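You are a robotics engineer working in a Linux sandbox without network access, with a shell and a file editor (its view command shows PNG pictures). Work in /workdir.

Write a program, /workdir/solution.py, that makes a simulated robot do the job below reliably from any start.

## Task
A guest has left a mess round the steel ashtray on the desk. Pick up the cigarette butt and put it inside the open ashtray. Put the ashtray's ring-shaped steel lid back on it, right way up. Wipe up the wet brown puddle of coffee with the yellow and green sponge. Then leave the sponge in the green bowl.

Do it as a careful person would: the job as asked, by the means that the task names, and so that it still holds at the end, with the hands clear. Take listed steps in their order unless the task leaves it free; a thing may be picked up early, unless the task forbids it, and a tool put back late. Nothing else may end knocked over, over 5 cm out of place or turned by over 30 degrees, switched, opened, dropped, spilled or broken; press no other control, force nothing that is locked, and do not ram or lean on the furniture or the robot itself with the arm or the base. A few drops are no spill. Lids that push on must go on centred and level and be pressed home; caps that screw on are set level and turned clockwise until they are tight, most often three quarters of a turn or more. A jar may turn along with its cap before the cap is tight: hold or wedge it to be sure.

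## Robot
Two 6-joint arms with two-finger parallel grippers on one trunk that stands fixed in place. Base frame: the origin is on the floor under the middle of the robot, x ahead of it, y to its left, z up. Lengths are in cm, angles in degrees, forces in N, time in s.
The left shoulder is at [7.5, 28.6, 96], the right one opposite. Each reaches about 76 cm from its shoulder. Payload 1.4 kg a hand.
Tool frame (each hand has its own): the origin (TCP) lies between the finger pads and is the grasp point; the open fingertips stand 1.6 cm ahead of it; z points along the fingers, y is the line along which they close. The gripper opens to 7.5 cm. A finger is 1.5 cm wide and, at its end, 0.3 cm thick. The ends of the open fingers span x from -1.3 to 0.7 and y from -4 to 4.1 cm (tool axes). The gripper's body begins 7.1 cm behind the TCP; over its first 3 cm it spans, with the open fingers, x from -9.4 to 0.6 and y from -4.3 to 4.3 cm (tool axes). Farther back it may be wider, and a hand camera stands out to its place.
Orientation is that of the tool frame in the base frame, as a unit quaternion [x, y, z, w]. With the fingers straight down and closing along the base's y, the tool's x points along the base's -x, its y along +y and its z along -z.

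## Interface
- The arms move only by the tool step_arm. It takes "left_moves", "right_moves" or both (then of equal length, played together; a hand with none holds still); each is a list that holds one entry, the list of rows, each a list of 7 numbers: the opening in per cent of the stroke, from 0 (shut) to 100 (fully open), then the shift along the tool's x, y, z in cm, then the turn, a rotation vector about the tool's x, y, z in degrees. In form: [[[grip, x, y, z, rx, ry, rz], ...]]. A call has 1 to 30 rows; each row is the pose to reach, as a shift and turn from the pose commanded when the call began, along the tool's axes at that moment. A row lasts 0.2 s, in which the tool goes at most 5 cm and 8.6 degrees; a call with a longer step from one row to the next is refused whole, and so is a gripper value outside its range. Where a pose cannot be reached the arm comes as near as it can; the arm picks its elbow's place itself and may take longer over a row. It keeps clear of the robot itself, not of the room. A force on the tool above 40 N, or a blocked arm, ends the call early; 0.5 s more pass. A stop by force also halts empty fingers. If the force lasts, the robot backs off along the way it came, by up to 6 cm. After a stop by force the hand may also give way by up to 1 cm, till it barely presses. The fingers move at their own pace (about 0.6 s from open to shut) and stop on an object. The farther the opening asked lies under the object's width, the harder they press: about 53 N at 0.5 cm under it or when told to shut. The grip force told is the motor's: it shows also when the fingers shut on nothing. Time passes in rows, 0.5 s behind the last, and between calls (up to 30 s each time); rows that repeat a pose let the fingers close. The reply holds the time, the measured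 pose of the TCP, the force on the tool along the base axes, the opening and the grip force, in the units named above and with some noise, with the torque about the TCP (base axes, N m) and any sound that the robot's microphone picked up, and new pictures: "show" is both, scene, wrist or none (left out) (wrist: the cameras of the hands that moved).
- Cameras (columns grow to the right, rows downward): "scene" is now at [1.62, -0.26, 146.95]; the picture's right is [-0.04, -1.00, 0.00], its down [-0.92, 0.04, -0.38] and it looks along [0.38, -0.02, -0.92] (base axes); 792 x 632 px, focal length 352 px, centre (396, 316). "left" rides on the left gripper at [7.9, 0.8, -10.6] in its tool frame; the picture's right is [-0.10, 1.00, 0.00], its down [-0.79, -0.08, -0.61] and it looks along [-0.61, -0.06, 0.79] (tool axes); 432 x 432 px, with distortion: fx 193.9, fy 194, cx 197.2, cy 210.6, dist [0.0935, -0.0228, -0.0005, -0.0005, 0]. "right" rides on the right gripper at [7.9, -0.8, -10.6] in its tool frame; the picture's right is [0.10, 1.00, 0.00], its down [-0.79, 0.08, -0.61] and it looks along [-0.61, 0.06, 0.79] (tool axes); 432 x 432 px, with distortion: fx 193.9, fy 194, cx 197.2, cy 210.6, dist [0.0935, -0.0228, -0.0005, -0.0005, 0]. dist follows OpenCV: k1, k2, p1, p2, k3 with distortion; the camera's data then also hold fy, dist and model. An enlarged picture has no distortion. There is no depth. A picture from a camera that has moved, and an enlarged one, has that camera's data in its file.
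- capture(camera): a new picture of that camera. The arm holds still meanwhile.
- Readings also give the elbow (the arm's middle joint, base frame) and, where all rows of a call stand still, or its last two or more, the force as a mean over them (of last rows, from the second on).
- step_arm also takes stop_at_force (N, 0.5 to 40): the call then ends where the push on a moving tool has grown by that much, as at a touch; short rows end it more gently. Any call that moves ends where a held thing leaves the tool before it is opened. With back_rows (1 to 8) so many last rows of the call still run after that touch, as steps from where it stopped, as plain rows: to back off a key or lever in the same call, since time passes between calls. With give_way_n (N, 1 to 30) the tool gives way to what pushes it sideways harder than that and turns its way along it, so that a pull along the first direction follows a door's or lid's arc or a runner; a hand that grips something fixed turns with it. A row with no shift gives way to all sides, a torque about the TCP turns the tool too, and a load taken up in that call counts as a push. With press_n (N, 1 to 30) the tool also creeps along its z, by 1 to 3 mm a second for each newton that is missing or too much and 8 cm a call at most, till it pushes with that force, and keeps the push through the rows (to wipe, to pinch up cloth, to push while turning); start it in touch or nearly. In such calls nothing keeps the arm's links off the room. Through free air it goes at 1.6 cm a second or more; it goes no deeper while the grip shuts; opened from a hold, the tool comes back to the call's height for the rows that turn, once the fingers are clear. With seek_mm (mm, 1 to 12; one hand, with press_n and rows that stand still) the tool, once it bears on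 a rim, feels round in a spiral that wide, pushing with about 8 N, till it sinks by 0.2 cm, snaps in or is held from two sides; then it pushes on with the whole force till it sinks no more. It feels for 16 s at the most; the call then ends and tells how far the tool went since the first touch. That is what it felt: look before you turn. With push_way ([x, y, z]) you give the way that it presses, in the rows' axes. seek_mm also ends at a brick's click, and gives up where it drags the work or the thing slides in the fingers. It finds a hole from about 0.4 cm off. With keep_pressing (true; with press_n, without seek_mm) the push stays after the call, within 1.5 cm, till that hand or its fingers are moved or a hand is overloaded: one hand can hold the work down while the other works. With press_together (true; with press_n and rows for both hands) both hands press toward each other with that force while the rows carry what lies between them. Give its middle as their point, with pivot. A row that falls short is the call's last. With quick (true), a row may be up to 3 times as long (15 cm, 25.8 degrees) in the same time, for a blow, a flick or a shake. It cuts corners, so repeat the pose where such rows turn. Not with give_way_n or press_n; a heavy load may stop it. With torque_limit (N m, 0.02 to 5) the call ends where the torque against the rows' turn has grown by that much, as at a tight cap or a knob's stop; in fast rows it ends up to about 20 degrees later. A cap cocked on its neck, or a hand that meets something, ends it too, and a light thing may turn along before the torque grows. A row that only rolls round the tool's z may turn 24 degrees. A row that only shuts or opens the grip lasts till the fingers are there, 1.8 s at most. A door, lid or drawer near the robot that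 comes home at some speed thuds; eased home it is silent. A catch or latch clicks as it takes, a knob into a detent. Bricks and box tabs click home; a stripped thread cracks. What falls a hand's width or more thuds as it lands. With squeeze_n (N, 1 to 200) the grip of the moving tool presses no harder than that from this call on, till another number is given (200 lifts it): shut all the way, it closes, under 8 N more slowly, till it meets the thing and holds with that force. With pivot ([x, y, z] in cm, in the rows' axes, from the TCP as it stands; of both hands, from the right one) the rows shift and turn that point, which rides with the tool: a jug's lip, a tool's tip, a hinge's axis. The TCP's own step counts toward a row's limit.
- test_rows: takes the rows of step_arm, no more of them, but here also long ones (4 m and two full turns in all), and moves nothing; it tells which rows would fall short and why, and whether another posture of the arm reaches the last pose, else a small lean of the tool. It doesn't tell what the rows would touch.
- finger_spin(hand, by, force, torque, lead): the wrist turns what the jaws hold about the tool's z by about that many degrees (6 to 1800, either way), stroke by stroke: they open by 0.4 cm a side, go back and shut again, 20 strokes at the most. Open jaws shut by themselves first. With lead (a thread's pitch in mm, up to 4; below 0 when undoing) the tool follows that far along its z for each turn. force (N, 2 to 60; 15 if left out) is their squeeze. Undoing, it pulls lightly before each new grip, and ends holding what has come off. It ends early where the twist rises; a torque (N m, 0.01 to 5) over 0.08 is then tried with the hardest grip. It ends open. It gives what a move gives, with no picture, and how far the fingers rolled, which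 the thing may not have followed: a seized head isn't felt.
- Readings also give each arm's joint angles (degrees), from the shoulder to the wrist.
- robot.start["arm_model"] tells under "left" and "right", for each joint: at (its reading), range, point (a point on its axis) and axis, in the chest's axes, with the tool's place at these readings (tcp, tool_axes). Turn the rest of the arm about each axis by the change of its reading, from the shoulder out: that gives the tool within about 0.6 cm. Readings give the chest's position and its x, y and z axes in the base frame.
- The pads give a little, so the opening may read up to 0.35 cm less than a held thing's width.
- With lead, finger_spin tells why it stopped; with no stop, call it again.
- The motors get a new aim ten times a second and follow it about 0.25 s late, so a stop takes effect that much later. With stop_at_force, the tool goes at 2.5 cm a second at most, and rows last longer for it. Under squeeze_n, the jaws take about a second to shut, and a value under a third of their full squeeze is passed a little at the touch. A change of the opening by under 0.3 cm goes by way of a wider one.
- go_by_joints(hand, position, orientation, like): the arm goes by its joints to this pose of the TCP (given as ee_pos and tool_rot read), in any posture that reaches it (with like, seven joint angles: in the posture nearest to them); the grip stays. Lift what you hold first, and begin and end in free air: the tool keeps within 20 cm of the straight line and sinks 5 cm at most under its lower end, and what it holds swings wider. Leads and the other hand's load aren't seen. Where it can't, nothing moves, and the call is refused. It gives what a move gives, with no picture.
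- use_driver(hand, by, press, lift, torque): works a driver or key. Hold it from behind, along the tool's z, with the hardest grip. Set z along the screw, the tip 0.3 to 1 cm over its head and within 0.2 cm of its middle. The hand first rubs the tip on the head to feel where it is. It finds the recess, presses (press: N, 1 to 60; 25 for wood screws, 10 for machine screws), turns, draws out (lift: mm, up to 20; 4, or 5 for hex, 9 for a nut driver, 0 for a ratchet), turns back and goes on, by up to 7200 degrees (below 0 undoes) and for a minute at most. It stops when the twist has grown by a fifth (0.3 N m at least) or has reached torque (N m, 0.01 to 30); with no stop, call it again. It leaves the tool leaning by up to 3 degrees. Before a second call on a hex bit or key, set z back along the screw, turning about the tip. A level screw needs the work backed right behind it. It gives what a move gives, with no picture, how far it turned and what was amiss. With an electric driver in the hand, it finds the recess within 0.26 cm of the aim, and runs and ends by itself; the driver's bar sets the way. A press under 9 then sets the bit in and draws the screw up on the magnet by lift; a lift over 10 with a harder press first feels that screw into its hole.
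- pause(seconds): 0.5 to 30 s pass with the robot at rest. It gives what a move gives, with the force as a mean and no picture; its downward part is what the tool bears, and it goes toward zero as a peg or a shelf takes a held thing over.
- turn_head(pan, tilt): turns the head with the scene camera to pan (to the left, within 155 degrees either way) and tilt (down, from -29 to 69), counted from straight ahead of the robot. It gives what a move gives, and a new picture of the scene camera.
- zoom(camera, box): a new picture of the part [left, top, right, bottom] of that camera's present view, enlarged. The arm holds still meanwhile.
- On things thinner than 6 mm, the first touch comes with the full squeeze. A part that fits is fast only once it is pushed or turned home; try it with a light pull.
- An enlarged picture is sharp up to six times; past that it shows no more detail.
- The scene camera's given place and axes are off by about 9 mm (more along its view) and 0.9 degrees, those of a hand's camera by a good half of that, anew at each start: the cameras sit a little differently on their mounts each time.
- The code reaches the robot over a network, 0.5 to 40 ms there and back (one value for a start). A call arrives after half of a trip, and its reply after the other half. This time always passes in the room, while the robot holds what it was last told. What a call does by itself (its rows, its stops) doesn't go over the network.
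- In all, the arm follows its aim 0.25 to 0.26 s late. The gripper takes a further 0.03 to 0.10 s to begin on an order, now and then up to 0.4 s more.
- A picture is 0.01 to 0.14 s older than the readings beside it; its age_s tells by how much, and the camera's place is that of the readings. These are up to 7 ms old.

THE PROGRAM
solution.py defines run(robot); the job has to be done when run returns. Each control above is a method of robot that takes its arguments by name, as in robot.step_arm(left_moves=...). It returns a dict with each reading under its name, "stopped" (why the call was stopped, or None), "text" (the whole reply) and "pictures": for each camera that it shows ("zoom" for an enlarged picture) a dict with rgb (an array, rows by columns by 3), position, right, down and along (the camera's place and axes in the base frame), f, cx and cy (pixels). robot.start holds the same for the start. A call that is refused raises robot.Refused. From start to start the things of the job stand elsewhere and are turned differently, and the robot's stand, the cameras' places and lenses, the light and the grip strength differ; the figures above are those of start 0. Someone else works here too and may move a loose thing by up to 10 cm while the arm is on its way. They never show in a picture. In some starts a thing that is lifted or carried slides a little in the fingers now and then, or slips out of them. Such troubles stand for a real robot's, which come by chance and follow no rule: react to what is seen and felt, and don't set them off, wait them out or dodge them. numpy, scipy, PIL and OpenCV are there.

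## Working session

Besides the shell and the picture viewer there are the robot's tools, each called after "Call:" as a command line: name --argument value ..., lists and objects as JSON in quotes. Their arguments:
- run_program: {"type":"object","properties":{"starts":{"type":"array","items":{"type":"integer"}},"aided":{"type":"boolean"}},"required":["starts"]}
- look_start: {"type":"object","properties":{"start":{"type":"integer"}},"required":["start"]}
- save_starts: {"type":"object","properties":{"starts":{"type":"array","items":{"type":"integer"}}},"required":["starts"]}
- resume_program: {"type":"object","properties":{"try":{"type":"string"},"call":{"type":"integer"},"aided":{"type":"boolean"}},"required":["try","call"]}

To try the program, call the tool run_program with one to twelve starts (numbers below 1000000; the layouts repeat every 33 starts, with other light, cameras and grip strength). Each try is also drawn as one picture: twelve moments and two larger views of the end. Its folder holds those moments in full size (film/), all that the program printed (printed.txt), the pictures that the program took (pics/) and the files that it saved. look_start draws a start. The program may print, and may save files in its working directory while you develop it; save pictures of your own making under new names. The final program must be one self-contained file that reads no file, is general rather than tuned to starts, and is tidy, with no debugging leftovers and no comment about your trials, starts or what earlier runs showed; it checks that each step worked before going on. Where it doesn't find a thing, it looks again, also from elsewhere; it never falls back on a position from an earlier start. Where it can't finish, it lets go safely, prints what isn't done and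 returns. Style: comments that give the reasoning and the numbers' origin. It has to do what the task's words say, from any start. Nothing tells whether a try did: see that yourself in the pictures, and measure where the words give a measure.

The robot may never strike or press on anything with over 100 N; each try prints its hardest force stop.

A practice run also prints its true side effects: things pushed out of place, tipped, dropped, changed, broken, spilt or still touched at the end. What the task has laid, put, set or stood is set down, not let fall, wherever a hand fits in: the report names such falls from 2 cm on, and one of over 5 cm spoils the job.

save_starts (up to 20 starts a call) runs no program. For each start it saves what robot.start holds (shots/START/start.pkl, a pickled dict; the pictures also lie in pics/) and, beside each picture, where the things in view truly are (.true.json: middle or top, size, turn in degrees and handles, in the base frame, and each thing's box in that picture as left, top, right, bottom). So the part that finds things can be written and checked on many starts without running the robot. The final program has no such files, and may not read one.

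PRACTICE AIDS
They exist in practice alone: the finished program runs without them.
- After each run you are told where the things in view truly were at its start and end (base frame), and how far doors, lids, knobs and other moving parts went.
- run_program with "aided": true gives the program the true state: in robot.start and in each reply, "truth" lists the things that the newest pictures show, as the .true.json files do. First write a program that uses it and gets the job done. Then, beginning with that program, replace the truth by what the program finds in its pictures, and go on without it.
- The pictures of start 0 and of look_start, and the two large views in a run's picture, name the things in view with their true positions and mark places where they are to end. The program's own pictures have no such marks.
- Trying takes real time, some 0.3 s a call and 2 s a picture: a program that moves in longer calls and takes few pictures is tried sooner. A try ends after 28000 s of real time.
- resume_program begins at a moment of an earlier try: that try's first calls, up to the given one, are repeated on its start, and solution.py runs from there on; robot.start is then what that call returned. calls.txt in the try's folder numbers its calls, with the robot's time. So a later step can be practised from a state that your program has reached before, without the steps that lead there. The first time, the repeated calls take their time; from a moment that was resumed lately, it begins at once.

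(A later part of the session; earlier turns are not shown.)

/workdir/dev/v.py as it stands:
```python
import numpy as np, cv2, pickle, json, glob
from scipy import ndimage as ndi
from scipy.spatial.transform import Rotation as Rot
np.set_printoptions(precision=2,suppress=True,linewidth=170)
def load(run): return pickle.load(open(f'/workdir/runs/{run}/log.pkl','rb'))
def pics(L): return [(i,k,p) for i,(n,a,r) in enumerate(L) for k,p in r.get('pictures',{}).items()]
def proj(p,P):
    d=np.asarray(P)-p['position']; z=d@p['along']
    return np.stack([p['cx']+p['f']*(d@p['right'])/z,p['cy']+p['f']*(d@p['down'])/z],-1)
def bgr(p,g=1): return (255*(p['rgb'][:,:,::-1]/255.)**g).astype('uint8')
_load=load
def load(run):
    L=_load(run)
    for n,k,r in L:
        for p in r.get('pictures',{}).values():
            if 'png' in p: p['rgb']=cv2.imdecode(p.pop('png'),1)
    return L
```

View /workdir/dev/a.png

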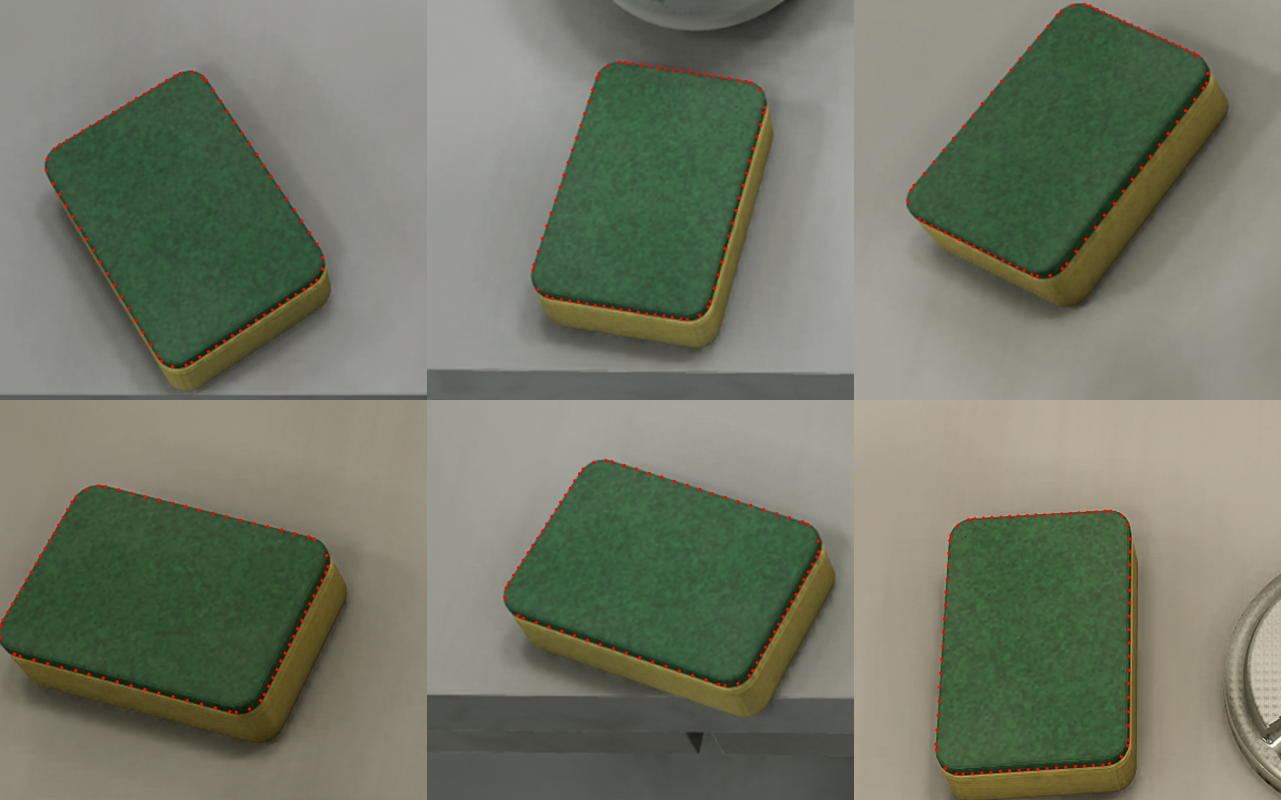

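```bash
cd /workdir/dev; wc -l *.py; cat p1_arm.py
```

```text
   51 base.py
   30 e1.py
   19 e2.py
   29 e3.py
   15 e4.py
   47 fit0.py
   60 fit1.py
   21 ik.py
   23 kin0.py
   12 lib.py
   38 log.py
   13 mont.py
  220 p1_arm.py
  419 p2_vis.py
   39 prof.py
   19 summ.py
   12 t1.py
   30 tips.py
   17 v.py
 1114 total
import cv2
import numpy as np
from scipy import ndimage
from scipy.optimize import least_squares
from scipy.spatial.transform import Rotation

UP = np.array([0.0, 0.0, 1.0])


class Trouble(Exception):
    """A step did not work; the hand withdraws and the desk is looked at anew."""


def turn(vector):
    """Rotation matrix of a rotation vector in degrees."""
    return Rotation.from_rotvec(vector, degrees=True).as_matrix()


def turn_of(matrix):
    return Rotation.from_matrix(matrix).as_rotvec(degrees=True)


def heading(yaw):
    return turn(yaw * UP)[:, 0]


def yaw_of(vector):
    return np.degrees(np.arctan2(vector[1], vector[0]))


def wrap(angle, period=360.0):
    return (angle + period / 2) % period - period / 2


def norm(vector):
    return np.linalg.norm(vector, axis=-1)


def at_height(point, z):
    return np.array([point[0], point[1], z])


def tool_axes(yaw, lean):
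    """Fingers down, then leaned to point towards yaw; they close along a level line."""
    return turn(yaw * UP) @ turn([0, -lean, 0]) @ np.diag([-1.0, 1.0, -1.0])


def levelling(normal):
    """The least rotation that makes this direction point up."""
    axis = np.cross(normal, UP)
    return turn(axis / max(norm(axis), 1e-9) * np.degrees(np.arctan2(norm(axis), normal[2])))


# ---------------------------------------------------------------- the arms

STROKE = 7.5
# Link lengths, read from robot.start["arm_model"] with the joints set square.
SHOULDER_OUT, UPPER_ARM, FOREARM, FOREARM_KINK = 2.0, 26.4, 25.224, 13.76
WRIST_LINK, HAND_LENGTH, HAND_OFFSET = 7.4, 16.63, 4.4
# Joint friction leaves each joint behind its command by at least about this (degrees).
JOINT_LAG = np.array([0.1, 0.5, 0.45, 0.35, 0.2, 0.15])
# Joint errors under these move the fingers by less than 0.5 mm and are left alone.
JOINT_SLACK = np.array([0.04, 0.06, 0.08, 0.12, 0.15, 0.4])


class Arm:
    """One arm. Poses are (TCP, axes), with the axes corrected by the sag that the camera saw."""

    def __init__(self, robot, name):
        self.robot, self.name = robot, name
        self.side = 1 if name == "left" else -1
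        model = robot.start["arm_model"][name]
        self.base = at_height(model["point"][0], 0) + np.round(robot.start["chest position"], 1)
        self.reading = robot.start
        self.command = self.read_pose()
        self.opening = STROKE
        self.sag = np.eye(3)

    def read_pose(self):
        return (np.array(self.reading[self.name + "_ee_pos"]),
                Rotation.from_quat(self.reading[self.name + "_tool_rot"]).as_matrix())

    @property
    def position(self):
        return self.read_pose()[0]

    @property
    def axes(self):
        position, axes = self.read_pose()
        return self.sag_at(position) @ axes

    @property
    def width(self):
        return self.reading[self.name + "_width"]

    @property
    def force(self):
        return np.array(self.reading.get(self.name + "_mean force") or self.reading[self.name + "_force"])

    def azimuth(self, point):
        return yaw_of(point - self.base)

    def sag_at(self, point):
        """The sag comes from the joints, so it swings round with the arm's plane."""
        swing = turn(self.azimuth(point) * UP)
        return swing @ self.sag @ swing.T

    def joints(self, position, axes):
        """Inverse kinematics: swing, shoulder, elbow, wrist pitch, wrist yaw, roll (degrees)."""
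        wrist = position - axes @ [HAND_OFFSET, 0, HAND_LENGTH] - self.base
        swing = yaw_of(wrist)
        x, _, z = (turn(-swing * UP) @ axes).T
        lean = np.arctan2(z[0], -z[2])
        out = norm(wrist[:2]) - WRIST_LINK * np.sin(lean) - SHOULDER_OUT
        up = wrist[2] + WRIST_LINK * np.cos(lean)
        cosine = (out ** 2 + up ** 2 - UPPER_ARM ** 2 - FOREARM ** 2) / (2 * UPPER_ARM * FOREARM)
        bend = np.arccos(np.clip(cosine, -1, 1))
        shoulder = np.arctan2(out, up) - np.arctan2(FOREARM * np.sin(bend), UPPER_ARM + FOREARM * np.cos(bend))
        unrolled = np.array([-np.cos(lean), 0, -np.sin(lean)])
        roll = np.arctan2(np.cross(unrolled, x) @ z, unrolled @ x)
        shoulder, bend, lean, sideways, roll = np.degrees([shoulder, bend, lean, np.arcsin(z[1]), roll])
        elbow = bend + FOREARM_KINK
        return np.array([swing, shoulder, elbow, 180 - shoulder - elbow - lean, sideways, roll])

    def pose_of(self, joints):
        """Forward kinematics, the inverse of joints()."""
        swing, shoulder, elbow, pitch, sideways, roll = joints
        plane = turn(swing * UP)
        link = tool_axes(swing, 180 - shoulder - elbow - pitch)
        axes = link @ turn([-sideways, 0, 0]) @ turn(roll * UP)
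        reach = (UPPER_ARM * turn([0, shoulder, 0]) @ UP
                 + FOREARM * turn([0, shoulder + elbow - FOREARM_KINK, 0]) @ UP + [SHOULDER_OUT, 0, 0])
        return self.base + plane @ reach + WRIST_LINK * link[:, 2] + axes @ [HAND_OFFSET, 0, HAND_LENGTH], axes

    def joints_for(self, position, axes):
        return self.joints(position, self.sag_at(position).T @ axes)

    def strain(self, position, axes):
        """0 for an easy pose, about 1 for an awkward one, infinite beyond the joints' ranges.

        A nearly straight elbow wanders by centimetres, so it counts long before its stop.
        """
        _, _, elbow, pitch, sideways, roll = self.joints_for(position, axes)
        if not 32 < elbow < 160 or abs(pitch) > 84 or abs(sideways) > 60 or abs(roll) > 112:
            return np.inf
        return (max(0, 60 - elbow) / 15) ** 2 + (max(0, abs(roll) - 90) / 15) ** 2 + (max(0, abs(pitch) - 72) / 8) ** 2

    def play(self, path, rest=2, **options):
        """Sends joint commands as rows, and keeps track of the pose that the rows count from."""
        poses, before = [], self.joints(*self.command)
        for joints in path:
            (p, a), (q, b) = self.pose_of(before), self.pose_of(joints)
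            count = int(max(norm(q - p) / 4.2, norm(turn_of(a.T @ b)) / 7.5)) + 1    # a row's limits
            poses += [self.pose_of(before + (joints - before) * (i + 1) / count) for i in range(count)]
            before = joints
        poses += (poses[-1:] or [self.command]) * rest
        grip = np.clip(100 * self.opening / STROKE, 0, 100)
        for first in range(0, len(poses), 30):
            origin, frame = self.command
            part = poses[first:first + 30]
            rows = [np.r_[grip, frame.T @ (p - origin), turn_of(frame.T @ a)].tolist() for p, a in part]
            self.reading = self.robot.step_arm(**{self.name + "_moves": [rows]}, **options)
            self.command = part[-1]
            if self.reading["stopped"] or "out of reach" in self.reading["text"]:
                note('STOP', self.reading['text'])
                self.reading, why = self.robot.pause(seconds=0.5), self.reading["stopped"]
                self.command = self.read_pose()
                raise Trouble(why or f"the {self.name} arm fell short")

    def grip(self, opening, squeeze=None):
        self.opening = opening
        self.play([], rest=3 if squeeze is None else 8, **({} if squeeze is None else {"squeeze_n": squeeze}))

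    def line(self, start, here, position, axes, pace):
        """Joint commands along a straight line, eased at its ends, each joint led by its lag."""
        there = self.joints_for(position, axes)
        frames = [self.pose_of(here + (there - here) * s)[1] for s in np.linspace(0, 1, 9)]
        angle = 8 * max(norm(turn_of(a.T @ b)) for a, b in zip(frames, frames[1:]))
        count = int(1.3 * max(norm(position - start) / pace, angle / 6.5)) + 1
        even = np.arange(1, count + 1) / count
        path, before = [], here
        for s in even - 0.3 * np.sin(2 * np.pi * even) / (2 * np.pi):
            joints = self.joints(start + (position - start) * s, self.pose_of(here + (there - here) * s)[1])
            path.append(joints + np.clip(count * (joints - before), -JOINT_LAG, JOINT_LAG))
            before = joints
        return path

    def move(self, position, axes=None, pace=3.0):
        """Goes straight there, at most pace cm a row."""
        axes = self.axes if axes is None else axes
        self.play(self.line(self.position, self.joints(*self.read_pose()), position, axes, pace))

    def settle(self, position, axes, within=0.15):
        """Small corrections: each joint that is off gets the lead that it needs to break loose."""
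        goal = self.joints_for(position, axes)
        for _ in range(8):
            if norm((position - self.position) * [1, 1, 0.5]) < within and norm(turn_of(axes @ self.axes.T)) < 1.2:
                break
            here, command = self.joints(*self.read_pose()), self.joints(*self.command)
            way = np.sign(goal - here)
            led = goal + way * np.maximum(way * (command - here), 0.7 * JOINT_LAG)
            self.play([np.where(abs(goal - here) > JOINT_SLACK, led, command)])

    def lower(self, position, axes, force=4.2):
        """Sinks in small steps over this place, down to its height at most; True if it met something.

        Sinking freely, friction reads as up to 3.5 N upward, and a joint may stick for a step or
        two. So a touch is a greater force together with a stall.
        """
        aim = self.position[2]
        heights = [aim]
        lead = self.joints(*self.command) - self.joints_for(at_height(position, aim), axes)
        while heights[-1] > position[2] and aim > position[2] - 3:
            aim -= 0.3
            self.play([self.joints_for(at_height(position, aim), axes) + lead])
            heights.append(self.position[2])
            note('   lower', aim, self.position - at_height(position, 0), self.force)
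            if self.force[2] > force + 4 or (self.force[2] > force and heights[-3:][0] - heights[-1] < 0.22 and len(heights) > 2):
                return True
        return heights[-1] > position[2]
```

```bash
cd /workdir/dev; cat p2_vis.py
```

```text
# ---------------------------------------------------------------- the things' shapes
# Measured in enlarged pictures: (radius, height above the foot) in cm.

class Round:
    """A turned thing. An edge is (profile, outer, reach): where the profile's outer or inner
    contour shows, up to so many degrees round from the side that faces the camera."""

    def __init__(self, radius, height, edges):
        self.radius, self.height, self.edges = radius, height, edges
        self.body = np.array([radius * heading(a) + z * UP for a in range(0, 360, 15) for z in (0, height)])

    def outline(self, eye):
        """Points and tangents of the edges seen from the eye, in the thing's own frame."""
        points, tangents = [], []
        for profile, outer, reach in self.edges:
            angles = np.arange(-177.5, 180, 5)
            angles = np.radians(angles[abs(angles) <= reach])
            profile = np.array(profile)
            slope = (profile[:, 0] - norm(eye[:2]) * np.cos(angles)[:, None]) / np.maximum(eye[2] - profile[:, 1], 0.1)
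            r, z = profile[np.argmax(slope if outer else -slope, axis=1)].T
            angles += np.arctan2(eye[1], eye[0])
            points.append(np.c_[r * np.cos(angles), r * np.sin(angles), z])
            tangents.append(np.c_[-np.sin(angles), np.cos(angles), 0 * z])
        return np.vstack(points), np.vstack(tangents)


class Block:
    """The sponge: a block with rounded corners, long along x. Its outline is that of the green layer."""

    def __init__(self, length, width, height, corner, layer):
        self.length, self.width, self.height, self.layer = length, width, height, layer
        core = np.array([length / 2 - corner, width / 2 - corner, 0])
        self.radius = norm(core) + corner
        rim = [(core * np.sign(heading(a)), heading(a)) for a in range(15, 360, 30)]
        for s in np.linspace(-1, 1, 16):
            rim += [(core * [s, side, 0], np.array([0, side, 0])) for side in (-1, 1)]
            rim += [(core * [side, s, 0], np.array([side, 0, 0])) for side in (-1, 1)]
        self.normals = np.array([n for _, n in rim])
        self.rim = np.array([p for p, _ in rim]) + corner * self.normals
        self.body = np.vstack([self.rim[::2], self.rim[::2] + height * UP])

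    def outline(self, eye):
        facing = ((eye - self.rim) * self.normals).sum(axis=1) > 0
        return self.rim + np.outer(self.height - self.layer * facing, UP), np.cross(UP, self.normals)


LID = Round(5.05, 1.5, [([(5.05, 0.02), (4.96, 0.9), (4.0, 1.42)], True, 180),
                        ([(4.09, 1.39)], True, 130),
                        ([(4.34, 1.0)], True, 80),
                        ([(2.13, 1.53), (2.09, 1.18), (1.96, 0.84)], False, 180)])
ASHTRAY = Round(4.65, 3.4, [([(4.54, 3.4)], True, 180),
                            ([(3.2, 0.05), (3.82, 0.46), (4.4, 0.91), (4.6, 1.21), (4.68, 1.97)], True, 85)])
BOWL = Round(5.75, 7.0, [([(5.74, 6.98)], True, 180),
                         ([(5.36, 6.96)], True, 180),
                         ([(3.2, 0.05), (4.2, 0.62), (4.76, 1.22), (5.48, 3.67), (5.74, 6.82)], True, 85)])
SPONGE = Block(9.0, 6.0, 3.2, 0.8, 0.6)
BUTT = Round(1.6, 0.7, [])


class Thing:
    """A shape at a place: the middle of its foot, and its axes."""

    def __init__(self, shape, foot, axes=np.eye(3), score=0.0):
        self.shape, self.foot, self.axes, self.score = shape, np.array(foot, float), axes, score

    @property
    def tilt(self):
        return np.degrees(np.arccos(min(1, self.axes[2, 2])))

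    @property
    def yaw(self):
        return yaw_of(self.axes[:, 0])

    @property
    def body(self):
        return self.foot + self.shape.body @ self.axes.T

    def moved(self, shift, axes=np.eye(3)):
        """The thing turned about the origin, then shifted: takes it out of a frame at that pose."""
        return Thing(self.shape, shift + axes @ self.foot, axes @ self.axes, self.score)

    def relative_to(self, position, axes):
        return self.moved(-axes.T @ position, axes.T)


# ---------------------------------------------------------------- pictures

class View:
    """An enlarged (so undistorted) picture with its camera."""

    def __init__(self, picture, origin, axes, white):
        self.rgb, self.origin, self.axes, self.white = picture["rgb"], origin, axes, white
        self.matrix = np.array([[picture["f"], 0, picture["cx"]], [0, picture["f"], picture["cy"]], [0, 0, 1]]) @ axes.T
        self.hidden = np.zeros(self.rgb.shape[:2], np.uint8)

    def pixels(self, points):
        image = (points - self.origin) @ self.matrix.T
        return image[..., :2] / np.maximum(image[..., 2:], 0.5)

    def rays(self, pixels):
        return np.c_[pixels, np.ones(len(pixels))] @ np.linalg.inv(self.matrix).T

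    def on_plane(self, pixels, z):
        rays = self.rays(pixels)
        return self.origin + rays * (z - self.origin[2]) / np.minimum(rays[:, 2:], -1e-3)

    def sample(self, image, points):
        """The image's values where these points show; 0 outside the picture."""
        return ndimage.map_coordinates(image, self.pixels(points).T[::-1], order=0)

    def hide(self, points):
        """Leaves out what lies behind this convex body."""
        cv2.fillConvexPoly(self.hidden, cv2.convexHull(self.pixels(points).round().astype(np.int32)), 1)

    def colours(self):
        """Log red, and log red/green and green/blue against the desk's: free of light and cast."""
        red, green, blue = np.log(cv2.GaussianBlur(self.rgb.astype(np.float32), (0, 0), 0.8) + 4).transpose(2, 0, 1)
        return red, red - green - self.white[0], green - blue - self.white[1]

    def balance(self, points):
        """Takes the desk's colour from these points, most of which must show bare desk."""
        seen = self.sample(1 - self.hidden, points) > 0
        self.white += [np.median(self.sample(c, points[seen])) for c in self.colours()[1:]]

    def edges(self, shape):
        """Thin, sharp edges as vectors at twice their angle, so that either contrast counts alike.

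        Steel mirrors the room and the arm casts shadows, but such slopes are broad: they are taken off.
        """
        if shape is SPONGE:
            image, faint = cv2.GaussianBlur(np.clip(self.colours()[1], -0.45, -0.05), (0, 0), 1.0), 0.015
        else:
            image, faint = cv2.GaussianBlur(np.log(self.rgb.mean(axis=2) + 15), (0, 0), 1.0), 0.008
        gx, gy = (cv2.Sobel(image.astype(np.float32), cv2.CV_32F, i, 1 - i) / 8 for i in (1, 0))
        slope = np.hypot(gx, gy) + 1e-9
        nx, ny = gx / slope, gy / slope
        v, u = np.indices(slope.shape, dtype=np.float32)

        def beside(d):
            return sum(cv2.remap(g, u + d * nx, v + d * ny, cv2.INTER_LINEAR) * n for g, n in ((gx, nx), (gy, ny)))

        sharp = np.maximum(slope - np.maximum(beside(3) + beside(-3), 0) / 2, 0)
        sharp *= (slope >= beside(1)) & (slope >= beside(-1)) & (cv2.dilate(self.hidden, np.ones((7, 7))) == 0)
        weight = sharp ** 2 / (sharp ** 2 + faint ** 2)
        return np.dstack([weight * (nx * nx - ny * ny), weight * 2 * nx * ny])


def smoothed(edges, blur):
    """Blurred so that a full edge still counts 1 on its crest."""
    return cv2.GaussianBlur(edges, (0, 0), blur) * np.float32(2.5 * blur)


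def doubled(normals):
    x, y = np.moveaxis(normals / norm(normals)[..., None], -1, 0)
    return np.stack([x * x - y * y, 2 * x * y], axis=-1)


def outline_normals(view, points, tangents):
    along = view.pixels(points + 0.05 * tangents) - view.pixels(points)
    return along[..., ::-1] * [1, -1] / np.maximum(norm(along), 1e-9)[..., None]


def fit(view, guess, across, depth, tilt):
    """The pose near the guess at which the thing's outline lies best on the picture's edges.

    across and depth (cm, to the line of sight) and tilt (degrees) tell how unsure the guess is.
    Many random poses are improved side by side on ever less blurred edges. The score is the
    share of the visible outline that lies on an edge.
    """
    edges, random = view.edges(guess.shape), np.random.default_rng(0)
    sight = levelling((view.origin - guess.foot) / norm(view.origin - guess.foot))
    spread = np.array([across, across, depth, tilt, tilt, max(tilt, 3) if guess.shape is SPONGE else 0.01])

    def posed(x):
        return Thing(guess.shape, guess.foot + x[:3] @ sight, guess.axes @ turn(x[3:]))

    def pixels(poses):
        matrices = (view.matrix @ guess.axes @ turn(poses[:, 3:])).astype(np.float32)
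        shifts = ((guess.foot + poses[:, :3] @ sight - view.origin) @ view.matrix.T).astype(np.float32)
        image = (matrices.reshape(-1, 3) @ points.T.astype(np.float32)).reshape(len(poses), 3, -1) + shifts[:, :, None]
        return image[:, 0] / image[:, 2], image[:, 1] / image[:, 2]

    def scores(poses):
        match = cv2.remap(field, *pixels(poses), cv2.INTER_LINEAR).reshape(len(poses), -1) @ doubled(normals).ravel()
        return match / visible - 0.004 * ((poses / spread) ** 2).sum(axis=1)

    poses, best = random.normal(size=(20000, 6)) * spread, np.zeros(6)
    for blur, keep in ((4, 200), (2.5, 80), (1.6, 25), (1.1, 6), (1.1, 3)):
        thing = posed(best)
        points, tangents = guess.shape.outline(thing.axes.T @ (view.origin - thing.foot))
        placed = thing.foot + points @ thing.axes.T
        normals = outline_normals(view, placed, tangents @ thing.axes.T)
        visible = max(view.sample(1 - view.hidden, placed).sum(), len(points) / 3)
        # Steps are scaled so that each moves the outline by about the blur, whichever way it goes.
        nudged = np.stack(pixels(best + 0.05 * np.r_[np.zeros((1, 6)), np.eye(6)]), axis=-1)
        effect = ((nudged[1:] - nudged[0]) * normals).sum(axis=-1) / 0.05
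        scale = np.linalg.cholesky(np.linalg.inv(effect @ effect.T / len(points) / blur ** 2 + np.diag(spread ** -2.0)))
        field = smoothed(edges, blur)
        poses = poses[np.argsort(-scores(poses))[:keep]]
        for step in (0.8, 0.6, 0.5, 0.4, 0.3, 0.2, 0.15):
            trials = poses[:, None] + step * random.normal(size=(keep, 2400 // keep, 6)) @ scale.T
            trials[:, 0] = poses
            marks = scores(trials.reshape(-1, 6)).reshape(keep, -1)
            poses = trials[np.arange(keep), marks.argmax(axis=1)]
        best = poses[marks.max(axis=1).argmax()]
    thing = posed(best)
    thing.score = marks.max()
    show(view, thing, guess, (across, depth, tilt))
    return thing


def likely_places(view, shape, grid):
    """The three places of the grid where an upright round thing's outline matches best."""
    field, marks = smoothed(view.edges(shape), 1.3), np.zeros(grid.shape[:2])
    for rows in np.array_split(np.arange(grid.shape[0]), 4):
        for columns in np.array_split(np.arange(grid.shape[1]), 8):
            feet = grid[np.ix_(rows, columns)].reshape(-1, 3)
            points, tangents = shape.outline(view.origin - feet.mean(axis=0))
            ways = doubled(outline_normals(view, feet.mean(axis=0) + points, tangents))
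            found = cv2.remap(field, view.pixels(feet[:, None] + points).astype(np.float32), None, cv2.INTER_LINEAR)
            marks[np.ix_(rows, columns)] = (found * ways).sum(axis=2).mean(axis=1).reshape(len(rows), -1)
    peaks = np.argwhere(marks == ndimage.maximum_filter(marks, 25))
    return sorted((Thing(shape, grid[i, j], score=marks[i, j]) for i, j in peaks), key=lambda t: -t.score)[:3]


class Patch:
    """A connected part of a mask, laid on a level plane."""

    def __init__(self, view, mask, z):
        self.mask = mask
        contour = cv2.findContours(mask.astype(np.uint8), cv2.RETR_EXTERNAL, cv2.CHAIN_APPROX_NONE)[0][0][:, 0]
        self.border = view.on_plane(contour, z)
        flat = self.border[:, :2].astype(np.float32)
        self.area = cv2.contourArea(flat)
        middle, sides, angle = cv2.minAreaRect(flat)
        self.middle, self.length, self.width = at_height(middle, z), max(sides), min(sides)
        self.yaw = angle + (90 if sides[1] > sides[0] else 0)


def patches(view, mask, z, least=12):
    count, labels, stats, _ = cv2.connectedComponentsWithStats((mask & (view.hidden == 0)).astype(np.uint8))
    return [Patch(view, labels == i, z) for i in range(1, count) if stats[i, cv2.CC_STAT_AREA] >= least]


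# Colours as (log red/green, log green/blue) against the desk: the butt's filter (0.35, 0.7) and as
# bright as the desk, coffee (0.5, 0.8) and half as bright, the sponge's green (-0.6, 0.4) and yellow
# (0.1, 0.8), the bowl (-0.2, 0.05). The limits below lie about halfway between them.

def find_butts(view, desk):
    """Butts lying on a plane at that height, the likeliest first: an orange filter with a white end."""
    red, warm, yellow = view.colours()
    found = []
    for patch in patches(view, (warm > 0.2) & (yellow > 0.35) & (red > np.log(30)), desk + BUTT.height / 2):
        if not (0.9 < patch.length < 3.6 and 0.25 < patch.width < 1.6):
            continue
        around = patch.middle + 2.5 * np.array([heading(a) for a in range(0, 360, 10)])
        lit = view.sample(red * (view.hidden == 0), around)
        brightness = np.percentile(red[patch.mask], 70) - np.median(lit[lit > 0]) if lit.any() else 0
        blue = red - warm - yellow
        ends = [view.sample(blue, patch.middle + np.outer(np.linspace(1.1, 1.7, 7), heading(patch.yaw + a))).max()
                for a in (0, 180)]
        yaw = patch.yaw + 180 * np.argmax(ends)
        note('   butt?', patch.middle, patch.length, patch.width, brightness, np.array(ends), np.median(warm[patch.mask]), np.median(yellow[patch.mask]))
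        if brightness > -0.25:
            score = min(brightness, 0) + min(np.ptp(ends), 0.3) - 0.3 * abs(patch.length - 2)
            # The filter is 2 cm of the 3.2, so the middle lies a little towards the white end.
            found.append(Thing(BUTT, at_height(patch.middle + 0.3 * heading(yaw), desk), turn(yaw * UP), score))
    return sorted(found, key=lambda t: -t.score)


def find_sponges(view, desk):
    """Rough places of a sponge whose foot is at that height, from its green top."""
    _, warm, yellow = view.colours()
    green = ndimage.binary_opening((warm < -0.33) & (yellow > 0.18), iterations=2)
    found = sorted(patches(view, green, desk + SPONGE.height - SPONGE.layer / 2), key=lambda p: -p.area)
    return [Thing(SPONGE, at_height(p.middle, desk), turn(p.yaw * UP), p.area) for p in found if 8 < p.area < 120]


def find_coffee(view, desk):
    """Brown patches on the desk, each with how much darker than the desk round it it is."""
    red, warm, yellow = view.colours()
    found = patches(view, (warm > 0.13) & (yellow > 0.15), desk, least=6)
    for patch in found:
        around = ndimage.binary_dilation(patch.mask, iterations=8) & ~patch.mask
        patch.darkness = np.median(red[around]) - np.median(red[patch.mask])
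        patch.warmth = np.median(warm[patch.mask])
    return found


class Camera:
    """A camera, whose given place can be corrected."""

    def __init__(self, robot, name):
        self.robot, self.name = robot, name
        self.whole = robot.start["pictures"][name]
        self.white = np.zeros(2, np.float32)

    @staticmethod
    def given_pose(picture):
        axes = np.array([picture[key] for key in ("right", "down", "along")]).T
        return np.array(picture["position"]), Rotation.from_matrix(axes).as_matrix()

    def enlarge(self, points, origin, axes):
        """A picture of the part of the view from this pose that holds the points."""
        pixels = View(self.whole, origin, axes, self.white).pixels(points)
        size = np.array(self.whole["rgb"].shape[1::-1])
        low, high = np.clip(pixels.min(axis=0), 0, size), np.clip(pixels.max(axis=0), 0, size)
        half = size * np.clip(((high - low) / size).max(), 1 / 6, 1) / 2
        middle = np.clip((low + high) / 2, half, size - half)
        box = np.r_[middle - half, middle + half].round().astype(int).tolist()
        return self.robot.zoom(camera=self.name, box=box)["pictures"]["zoom"]


def surroundings(points, margin):
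    return (np.atleast_2d(points)[:, None] + margin * np.r_[np.eye(3), -np.eye(3)]).reshape(-1, 3)


class HeadCamera(Camera):
    def __init__(self, robot):
        super().__init__(robot, "scene")
        self.advance = 0.0    # how far along its view it truly lies from its given place

    def point(self, pan, tilt):
        self.whole = self.robot.turn_head(pan=pan, tilt=tilt)["pictures"]["scene"]

    def pose(self, picture):
        origin, axes = self.given_pose(picture)
        return origin + self.advance * axes[:, 2], axes

    def look(self, points):
        picture = self.enlarge(points, *self.pose(self.whole))
        return View(picture, *self.pose(picture), self.white)


# In the tool's frame, with y counted outward from the pad: the point of a finger that shows as
# its tip to the hand's camera, and bodies that enclose the finger's point and its root.
FINGER_TIP = np.array([0.45, 0.18, 1.6])
FINGER_POINT = np.array([[0.55, -0.05, 1.7], [0.55, 0.45, 1.7], [-0.5, -0.05, 1.7], [0.7, 0.95, -0.6],
                         [0.7, -0.05, -7.1], [-5.5, -0.05, -7.1]])
FINGER_ROOT = np.array([[0.7, 0.95, -0.6], [0.7, 3.0, -5.0], [0.7, 3.0, -7.1], [0.7, 0, -7.1], [-5.5, 0, -7.1]])
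PALM = np.array([[x, y, z] for x in (-9.4, -4.4, 0.6) for y in (-5.5, 0, 5.5) for z in (-7.1, -10)])


def finger(points, width, side):
    return (points + [0, width / 2, 0]) * [1, side, 1]


class HandCamera(Camera):
    """Sees things in its arm's own frame: where the readings would have to be to meet them."""

    def __init__(self, robot, arm):
        super().__init__(robot, arm.name)
        self.arm = arm
        (position, axes), (origin, sight) = arm.read_pose(), self.given_pose(self.whole)
        self.given_mount = self.mount = (axes.T @ (origin - position), axes.T @ sight)
        self.calibrated = False

    def look(self, points):
        position, axes = self.arm.position, self.arm.axes
        picture = self.enlarge(points, position + axes @ self.mount[0], axes @ self.mount[1])
        view = View(picture, position + axes @ self.mount[0], axes @ self.mount[1], self.white)
        if self.calibrated:
            for part in [finger(p, self.arm.width, side) for p in (FINGER_POINT, FINGER_ROOT) for side in (-1, 1)] + [PALM]:
                view.hide(position + part @ axes.T)
        return view

    def sight_tips(self):
        """Pairs of a fingertip (tool frame) and the ray to it (camera frame), for those that show clearly."""
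        position, axes = self.arm.position, self.arm.axes
        tips = np.array([finger(FINGER_TIP, self.arm.width, side) for side in (-1, 1)])
        view = self.look(surroundings(position + tips @ axes.T, 2.4))
        grey = cv2.GaussianBlur(view.rgb.mean(axis=2), (0, 0), 0.7)
        scale = norm(np.subtract(*view.pixels(position + tips @ axes.T))) / norm(tips[0] - tips[1])
        pairs = []
        for tip, (u, v) in zip(tips, view.pixels(position + tips @ axes.T).astype(int)):
            reach = int(1.7 * scale)
            left, top = max(u - reach, 0), max(v - reach, 0)
            window = grey[top:v + reach, left:u + reach]
            dark, light = np.percentile(window, 2), np.median(window[:reach])
            labels, _ = ndimage.label(ndimage.binary_opening(window < dark + 0.4 * (light - dark), np.ones((5, 5))))
            if light < 2 * dark or not labels[-1].any():
                continue
            rows, columns = np.nonzero(labels == np.bincount(labels[-1][labels[-1] > 0]).argmax())
            end, point = rows < rows.min() + 0.15 * scale, rows < rows.min() + 0.5 * scale
            note('   tip', rows.min(), point.sum() / scale ** 2, dark, light)
            # The last 0.5 cm of a finger cover about 0.2 square cm; more or less is something behind it.
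            if rows.min() > 0 and 0.14 < point.sum() / scale ** 2 < 0.3:
                ray = view.axes.T @ view.rays([[left + columns[end].mean(), top + rows.min() - 0.5]])[0]
                pairs.append((tip, ray))
        return pairs, view

    def calibrate(self, desk):
        """Finds where the camera sits, from the fingertips at two openings against the desk."""
        pairs = []
        for opening in (STROKE, 4.0):
            self.arm.grip(opening)
            found, view = self.sight_tips()
            pairs += found
        if len(pairs) < 4:
            return False
        tips, rays = np.array(pairs).transpose(1, 0, 2)

        def mount(x):
            return self.given_mount[0] + x[:3], self.given_mount[1] @ turn(x[3:])

        def misfit(x):
            origin, axes = mount(x)
            seen = (tips - origin) @ axes
            # A tip is seen to about 0.002 rad; the mount is off by about 0.5 cm and 0.5 degrees.
            return np.r_[(seen[:, :2] / seen[:, 2:] - rays[:, :2]).ravel() / 0.002, x / 0.5]

        result = least_squares(misfit, np.zeros(6))
        note('mount', self.name, result.x, result.fun[:-6])
        if abs(result.fun).max() < 4:
            self.mount, self.calibrated = mount(result.x), True
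            view.balance(view.on_plane(np.mgrid[10:430:10, 10:170:10].reshape(2, -1).T, desk))
        return self.calibrated
```

```bash
cd /workdir/dev; cat log.py lib.py t1.py mont.py; ls /workdir /workdir/runs | head -80
```

```text
_run = run
def overlay(view, thing):
    P,T=thing.shape.outline(thing.axes.T@(view.origin-thing.foot)); uv=view.pixels(thing.foot+P@thing.axes.T)*2+.5
    im=cv2.resize((255*(view.rgb[:,:,::-1]/255.)**.7).astype('uint8'),None,fx=2,fy=2,interpolation=cv2.INTER_CUBIC)
    cs=cv2.findContours(view.hidden,cv2.RETR_LIST,cv2.CHAIN_APPROX_SIMPLE)[0]; cv2.drawContours(im,[c*2 for c in cs],-1,(255,128,0),2)
    for u in np.clip(uv,-5000,5000): cv2.circle(im,(int(round(u[0])),int(round(u[1]))),3,(0,0,255),-1)
    cv2.putText(im,'%.2f'%thing.score,(im.shape[1]-160,50),0,1.8,(0,255,0),3)
    return im
def run(robot):
    import pickle, traceback, builtins, time
    log=[('start',{},robot.start)]; out=open('notes.txt','w'); fits=[]; truth={}
    np.set_printoptions(precision=2,suppress=True,linewidth=200)
    names={id(LID):'corner ashtray lid',id(ASHTRAY):'corner ashtray',id(BOWL):'slop bowl',id(SPONGE):'sponge',id(BUTT):'cigarette butt'}
    class P:
        start=robot.start; Refused=robot.Refused
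        def __getattr__(s,n):
            def f(**k):
                r=getattr(robot,n)(**k); log.append((n,k,r))
                for t in r.get('truth') or []: truth[t['name']]=t
                return r
            return f
    def note(*a): builtins.print(len(log)-1,*[round(float(x),2) if isinstance(x,(float,np.floating)) else x for x in a],file=out,flush=True)
    def pr(*a): note('PRINT',*a); builtins.print(*a)
    def show(view,thing,guess,prior):
        n=names[id(thing.shape)]; t=truth.get(n)
        note('  fit',len(fits),n.split()[-1],'hand' if view.rgb.shape[1]==432 else 'head',thing.foot,'n',np.degrees(thing.axes[:2,2]),'d',thing.foot-guess.foot,'s',thing.score,*(('true',t['centre'],t.get('tilt')) if t else ()))
        cv2.imwrite('fit%03d.jpg'%len(fits),overlay(view,thing),[1,80])
        fits.append(dict(call=len(log)-1,name=n,origin=view.origin,axes=view.axes,white=view.white.copy(),hidden=cv2.imencode('.png',view.hidden)[1],guess=(guess.foot,guess.axes),prior=prior,result=(thing.foot,thing.axes,thing.score),truth=t))
    globals().update(note=note,print=pr,show=show)
    try: _run(P())
    except BaseException: note(traceback.format_exc()); raise
    finally:
        note('cpu',time.process_time())
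        for n,k,r in log:
            for p in r.get('pictures',{}).values(): p['png']=cv2.imencode('.png',p.pop('rgb'))[1]
        pickle.dump(log,open('log.pkl','wb')); pickle.dump(fits,open('fits.pkl','wb'))
import builtins
builtins.note=lambda *a:None
builtins.show=lambda *a:None
import os
src=''.join(open('/workdir/dev/'+f).read() for f in ('p1_arm.py','p2_vis.py','p3_job.py') if os.path.exists('/workdir/dev/'+f))
exec(compile(src+'\nrun=None\n'+open('/workdir/dev/log.py').read(),'sol','exec'))
from v import load,pics,bgr
from mont import mont
import pickle,glob,sys
SH={'corner ashtray lid':LID,'corner ashtray':ASHTRAY,'slop bowl':BOWL,'sponge':SPONGE,'cigarette butt':BUTT}
def viewof(p,white=None): return View(p,*Camera.given_pose(p),np.zeros(2,np.float32) if white is None else white)
def loud(): builtins.note=lambda *a:print(*[round(float(x),2) if isinstance(x,(float,np.floating)) else x for x in a])
from lib import *
import time
grid=np.mgrid[27:80:.35,-50:48:.35,75:76].transpose(1,2,3,0)[:,:,0]; ims=[]; loud()
for s in (1,3,4,7,9,15):
    L=load(f'004_start{s}'); Z=[p for i,k,p in pics(L) if k=='zoom']; T={t['name']:t for n,a,r in L[:6] for t in r.get('truth',[])}
    v=viewof(Z[0]); v.balance(grid[40:110:4,40:-40:4].reshape(-1,3)); t=time.time()
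    for n in list(SH)[:3]:
        print(s,n[-7:],[(round(float(norm((c.foot-T[n]['centre'])[:2])),1),round(float(c.score),2)) for c in likely_places(v,SH[n],grid)])
    b=find_butts(v,75)[0]; print('  ',b.foot-T['cigarette butt']['centre'],round(b.yaw),T['cigarette butt']['yaw'],round(time.time()-t,1))
    print('  ',[(p.middle[:2].round().tolist(),round(p.area,1),round(float(p.darkness),2),round(float(p.warmth),2)) for p in find_coffee(v,75) if p.area>.5])
    c=viewof(Z[4],v.white); g=find_sponges(c,75)[0]; f=fit(c,g,.5,2,2); print('  sponge',g.foot,round(g.score),f.foot,round(f.tilt,1),round(f.score,2)); ims.append(overlay(c,f)[250:1000,400:1200])
cv2.imwrite('a.png',mont(ims,3,400))
import sys,cv2,numpy as np
def mont(ims,cols,h=None,labels=None):
    if h: ims=[cv2.resize(i,(int(round(i.shape[1]*h/i.shape[0])),h),interpolation=cv2.INTER_AREA if h<i.shape[0] else cv2.INTER_CUBIC) for i in ims]
    H=max(i.shape[0] for i in ims); W=max(i.shape[1] for i in ims)
    rows=(len(ims)+cols-1)//cols; out=np.zeros((rows*H,cols*W,3),np.uint8)
    for k,i in enumerate(ims):
        i=i.copy()
        if labels: cv2.putText(i,str(labels[k]),(4,16),0,0.55,(0,255,255),1)
        out[k//cols*H:k//cols*H+i.shape[0],k%cols*W:k%cols*W+i.shape[1]]=i
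    return out
if __name__=='__main__':
    out,cols,h=sys.argv[1],int(sys.argv[2]),int(sys.argv[3])
    cv2.imwrite(out,mont([cv2.imread(f) for f in sys.argv[4:]],cols,h,[f.split('/')[-1][:-4] for f in sys.argv[4:]]))
/workdir:
dev
pics
runs
shots
solution.py
start0

/workdir/runs:
002_start0
003_start5
004_start1
004_start15
004_start3
004_start4
004_start7
004_start9
005_start4
005_start7
```

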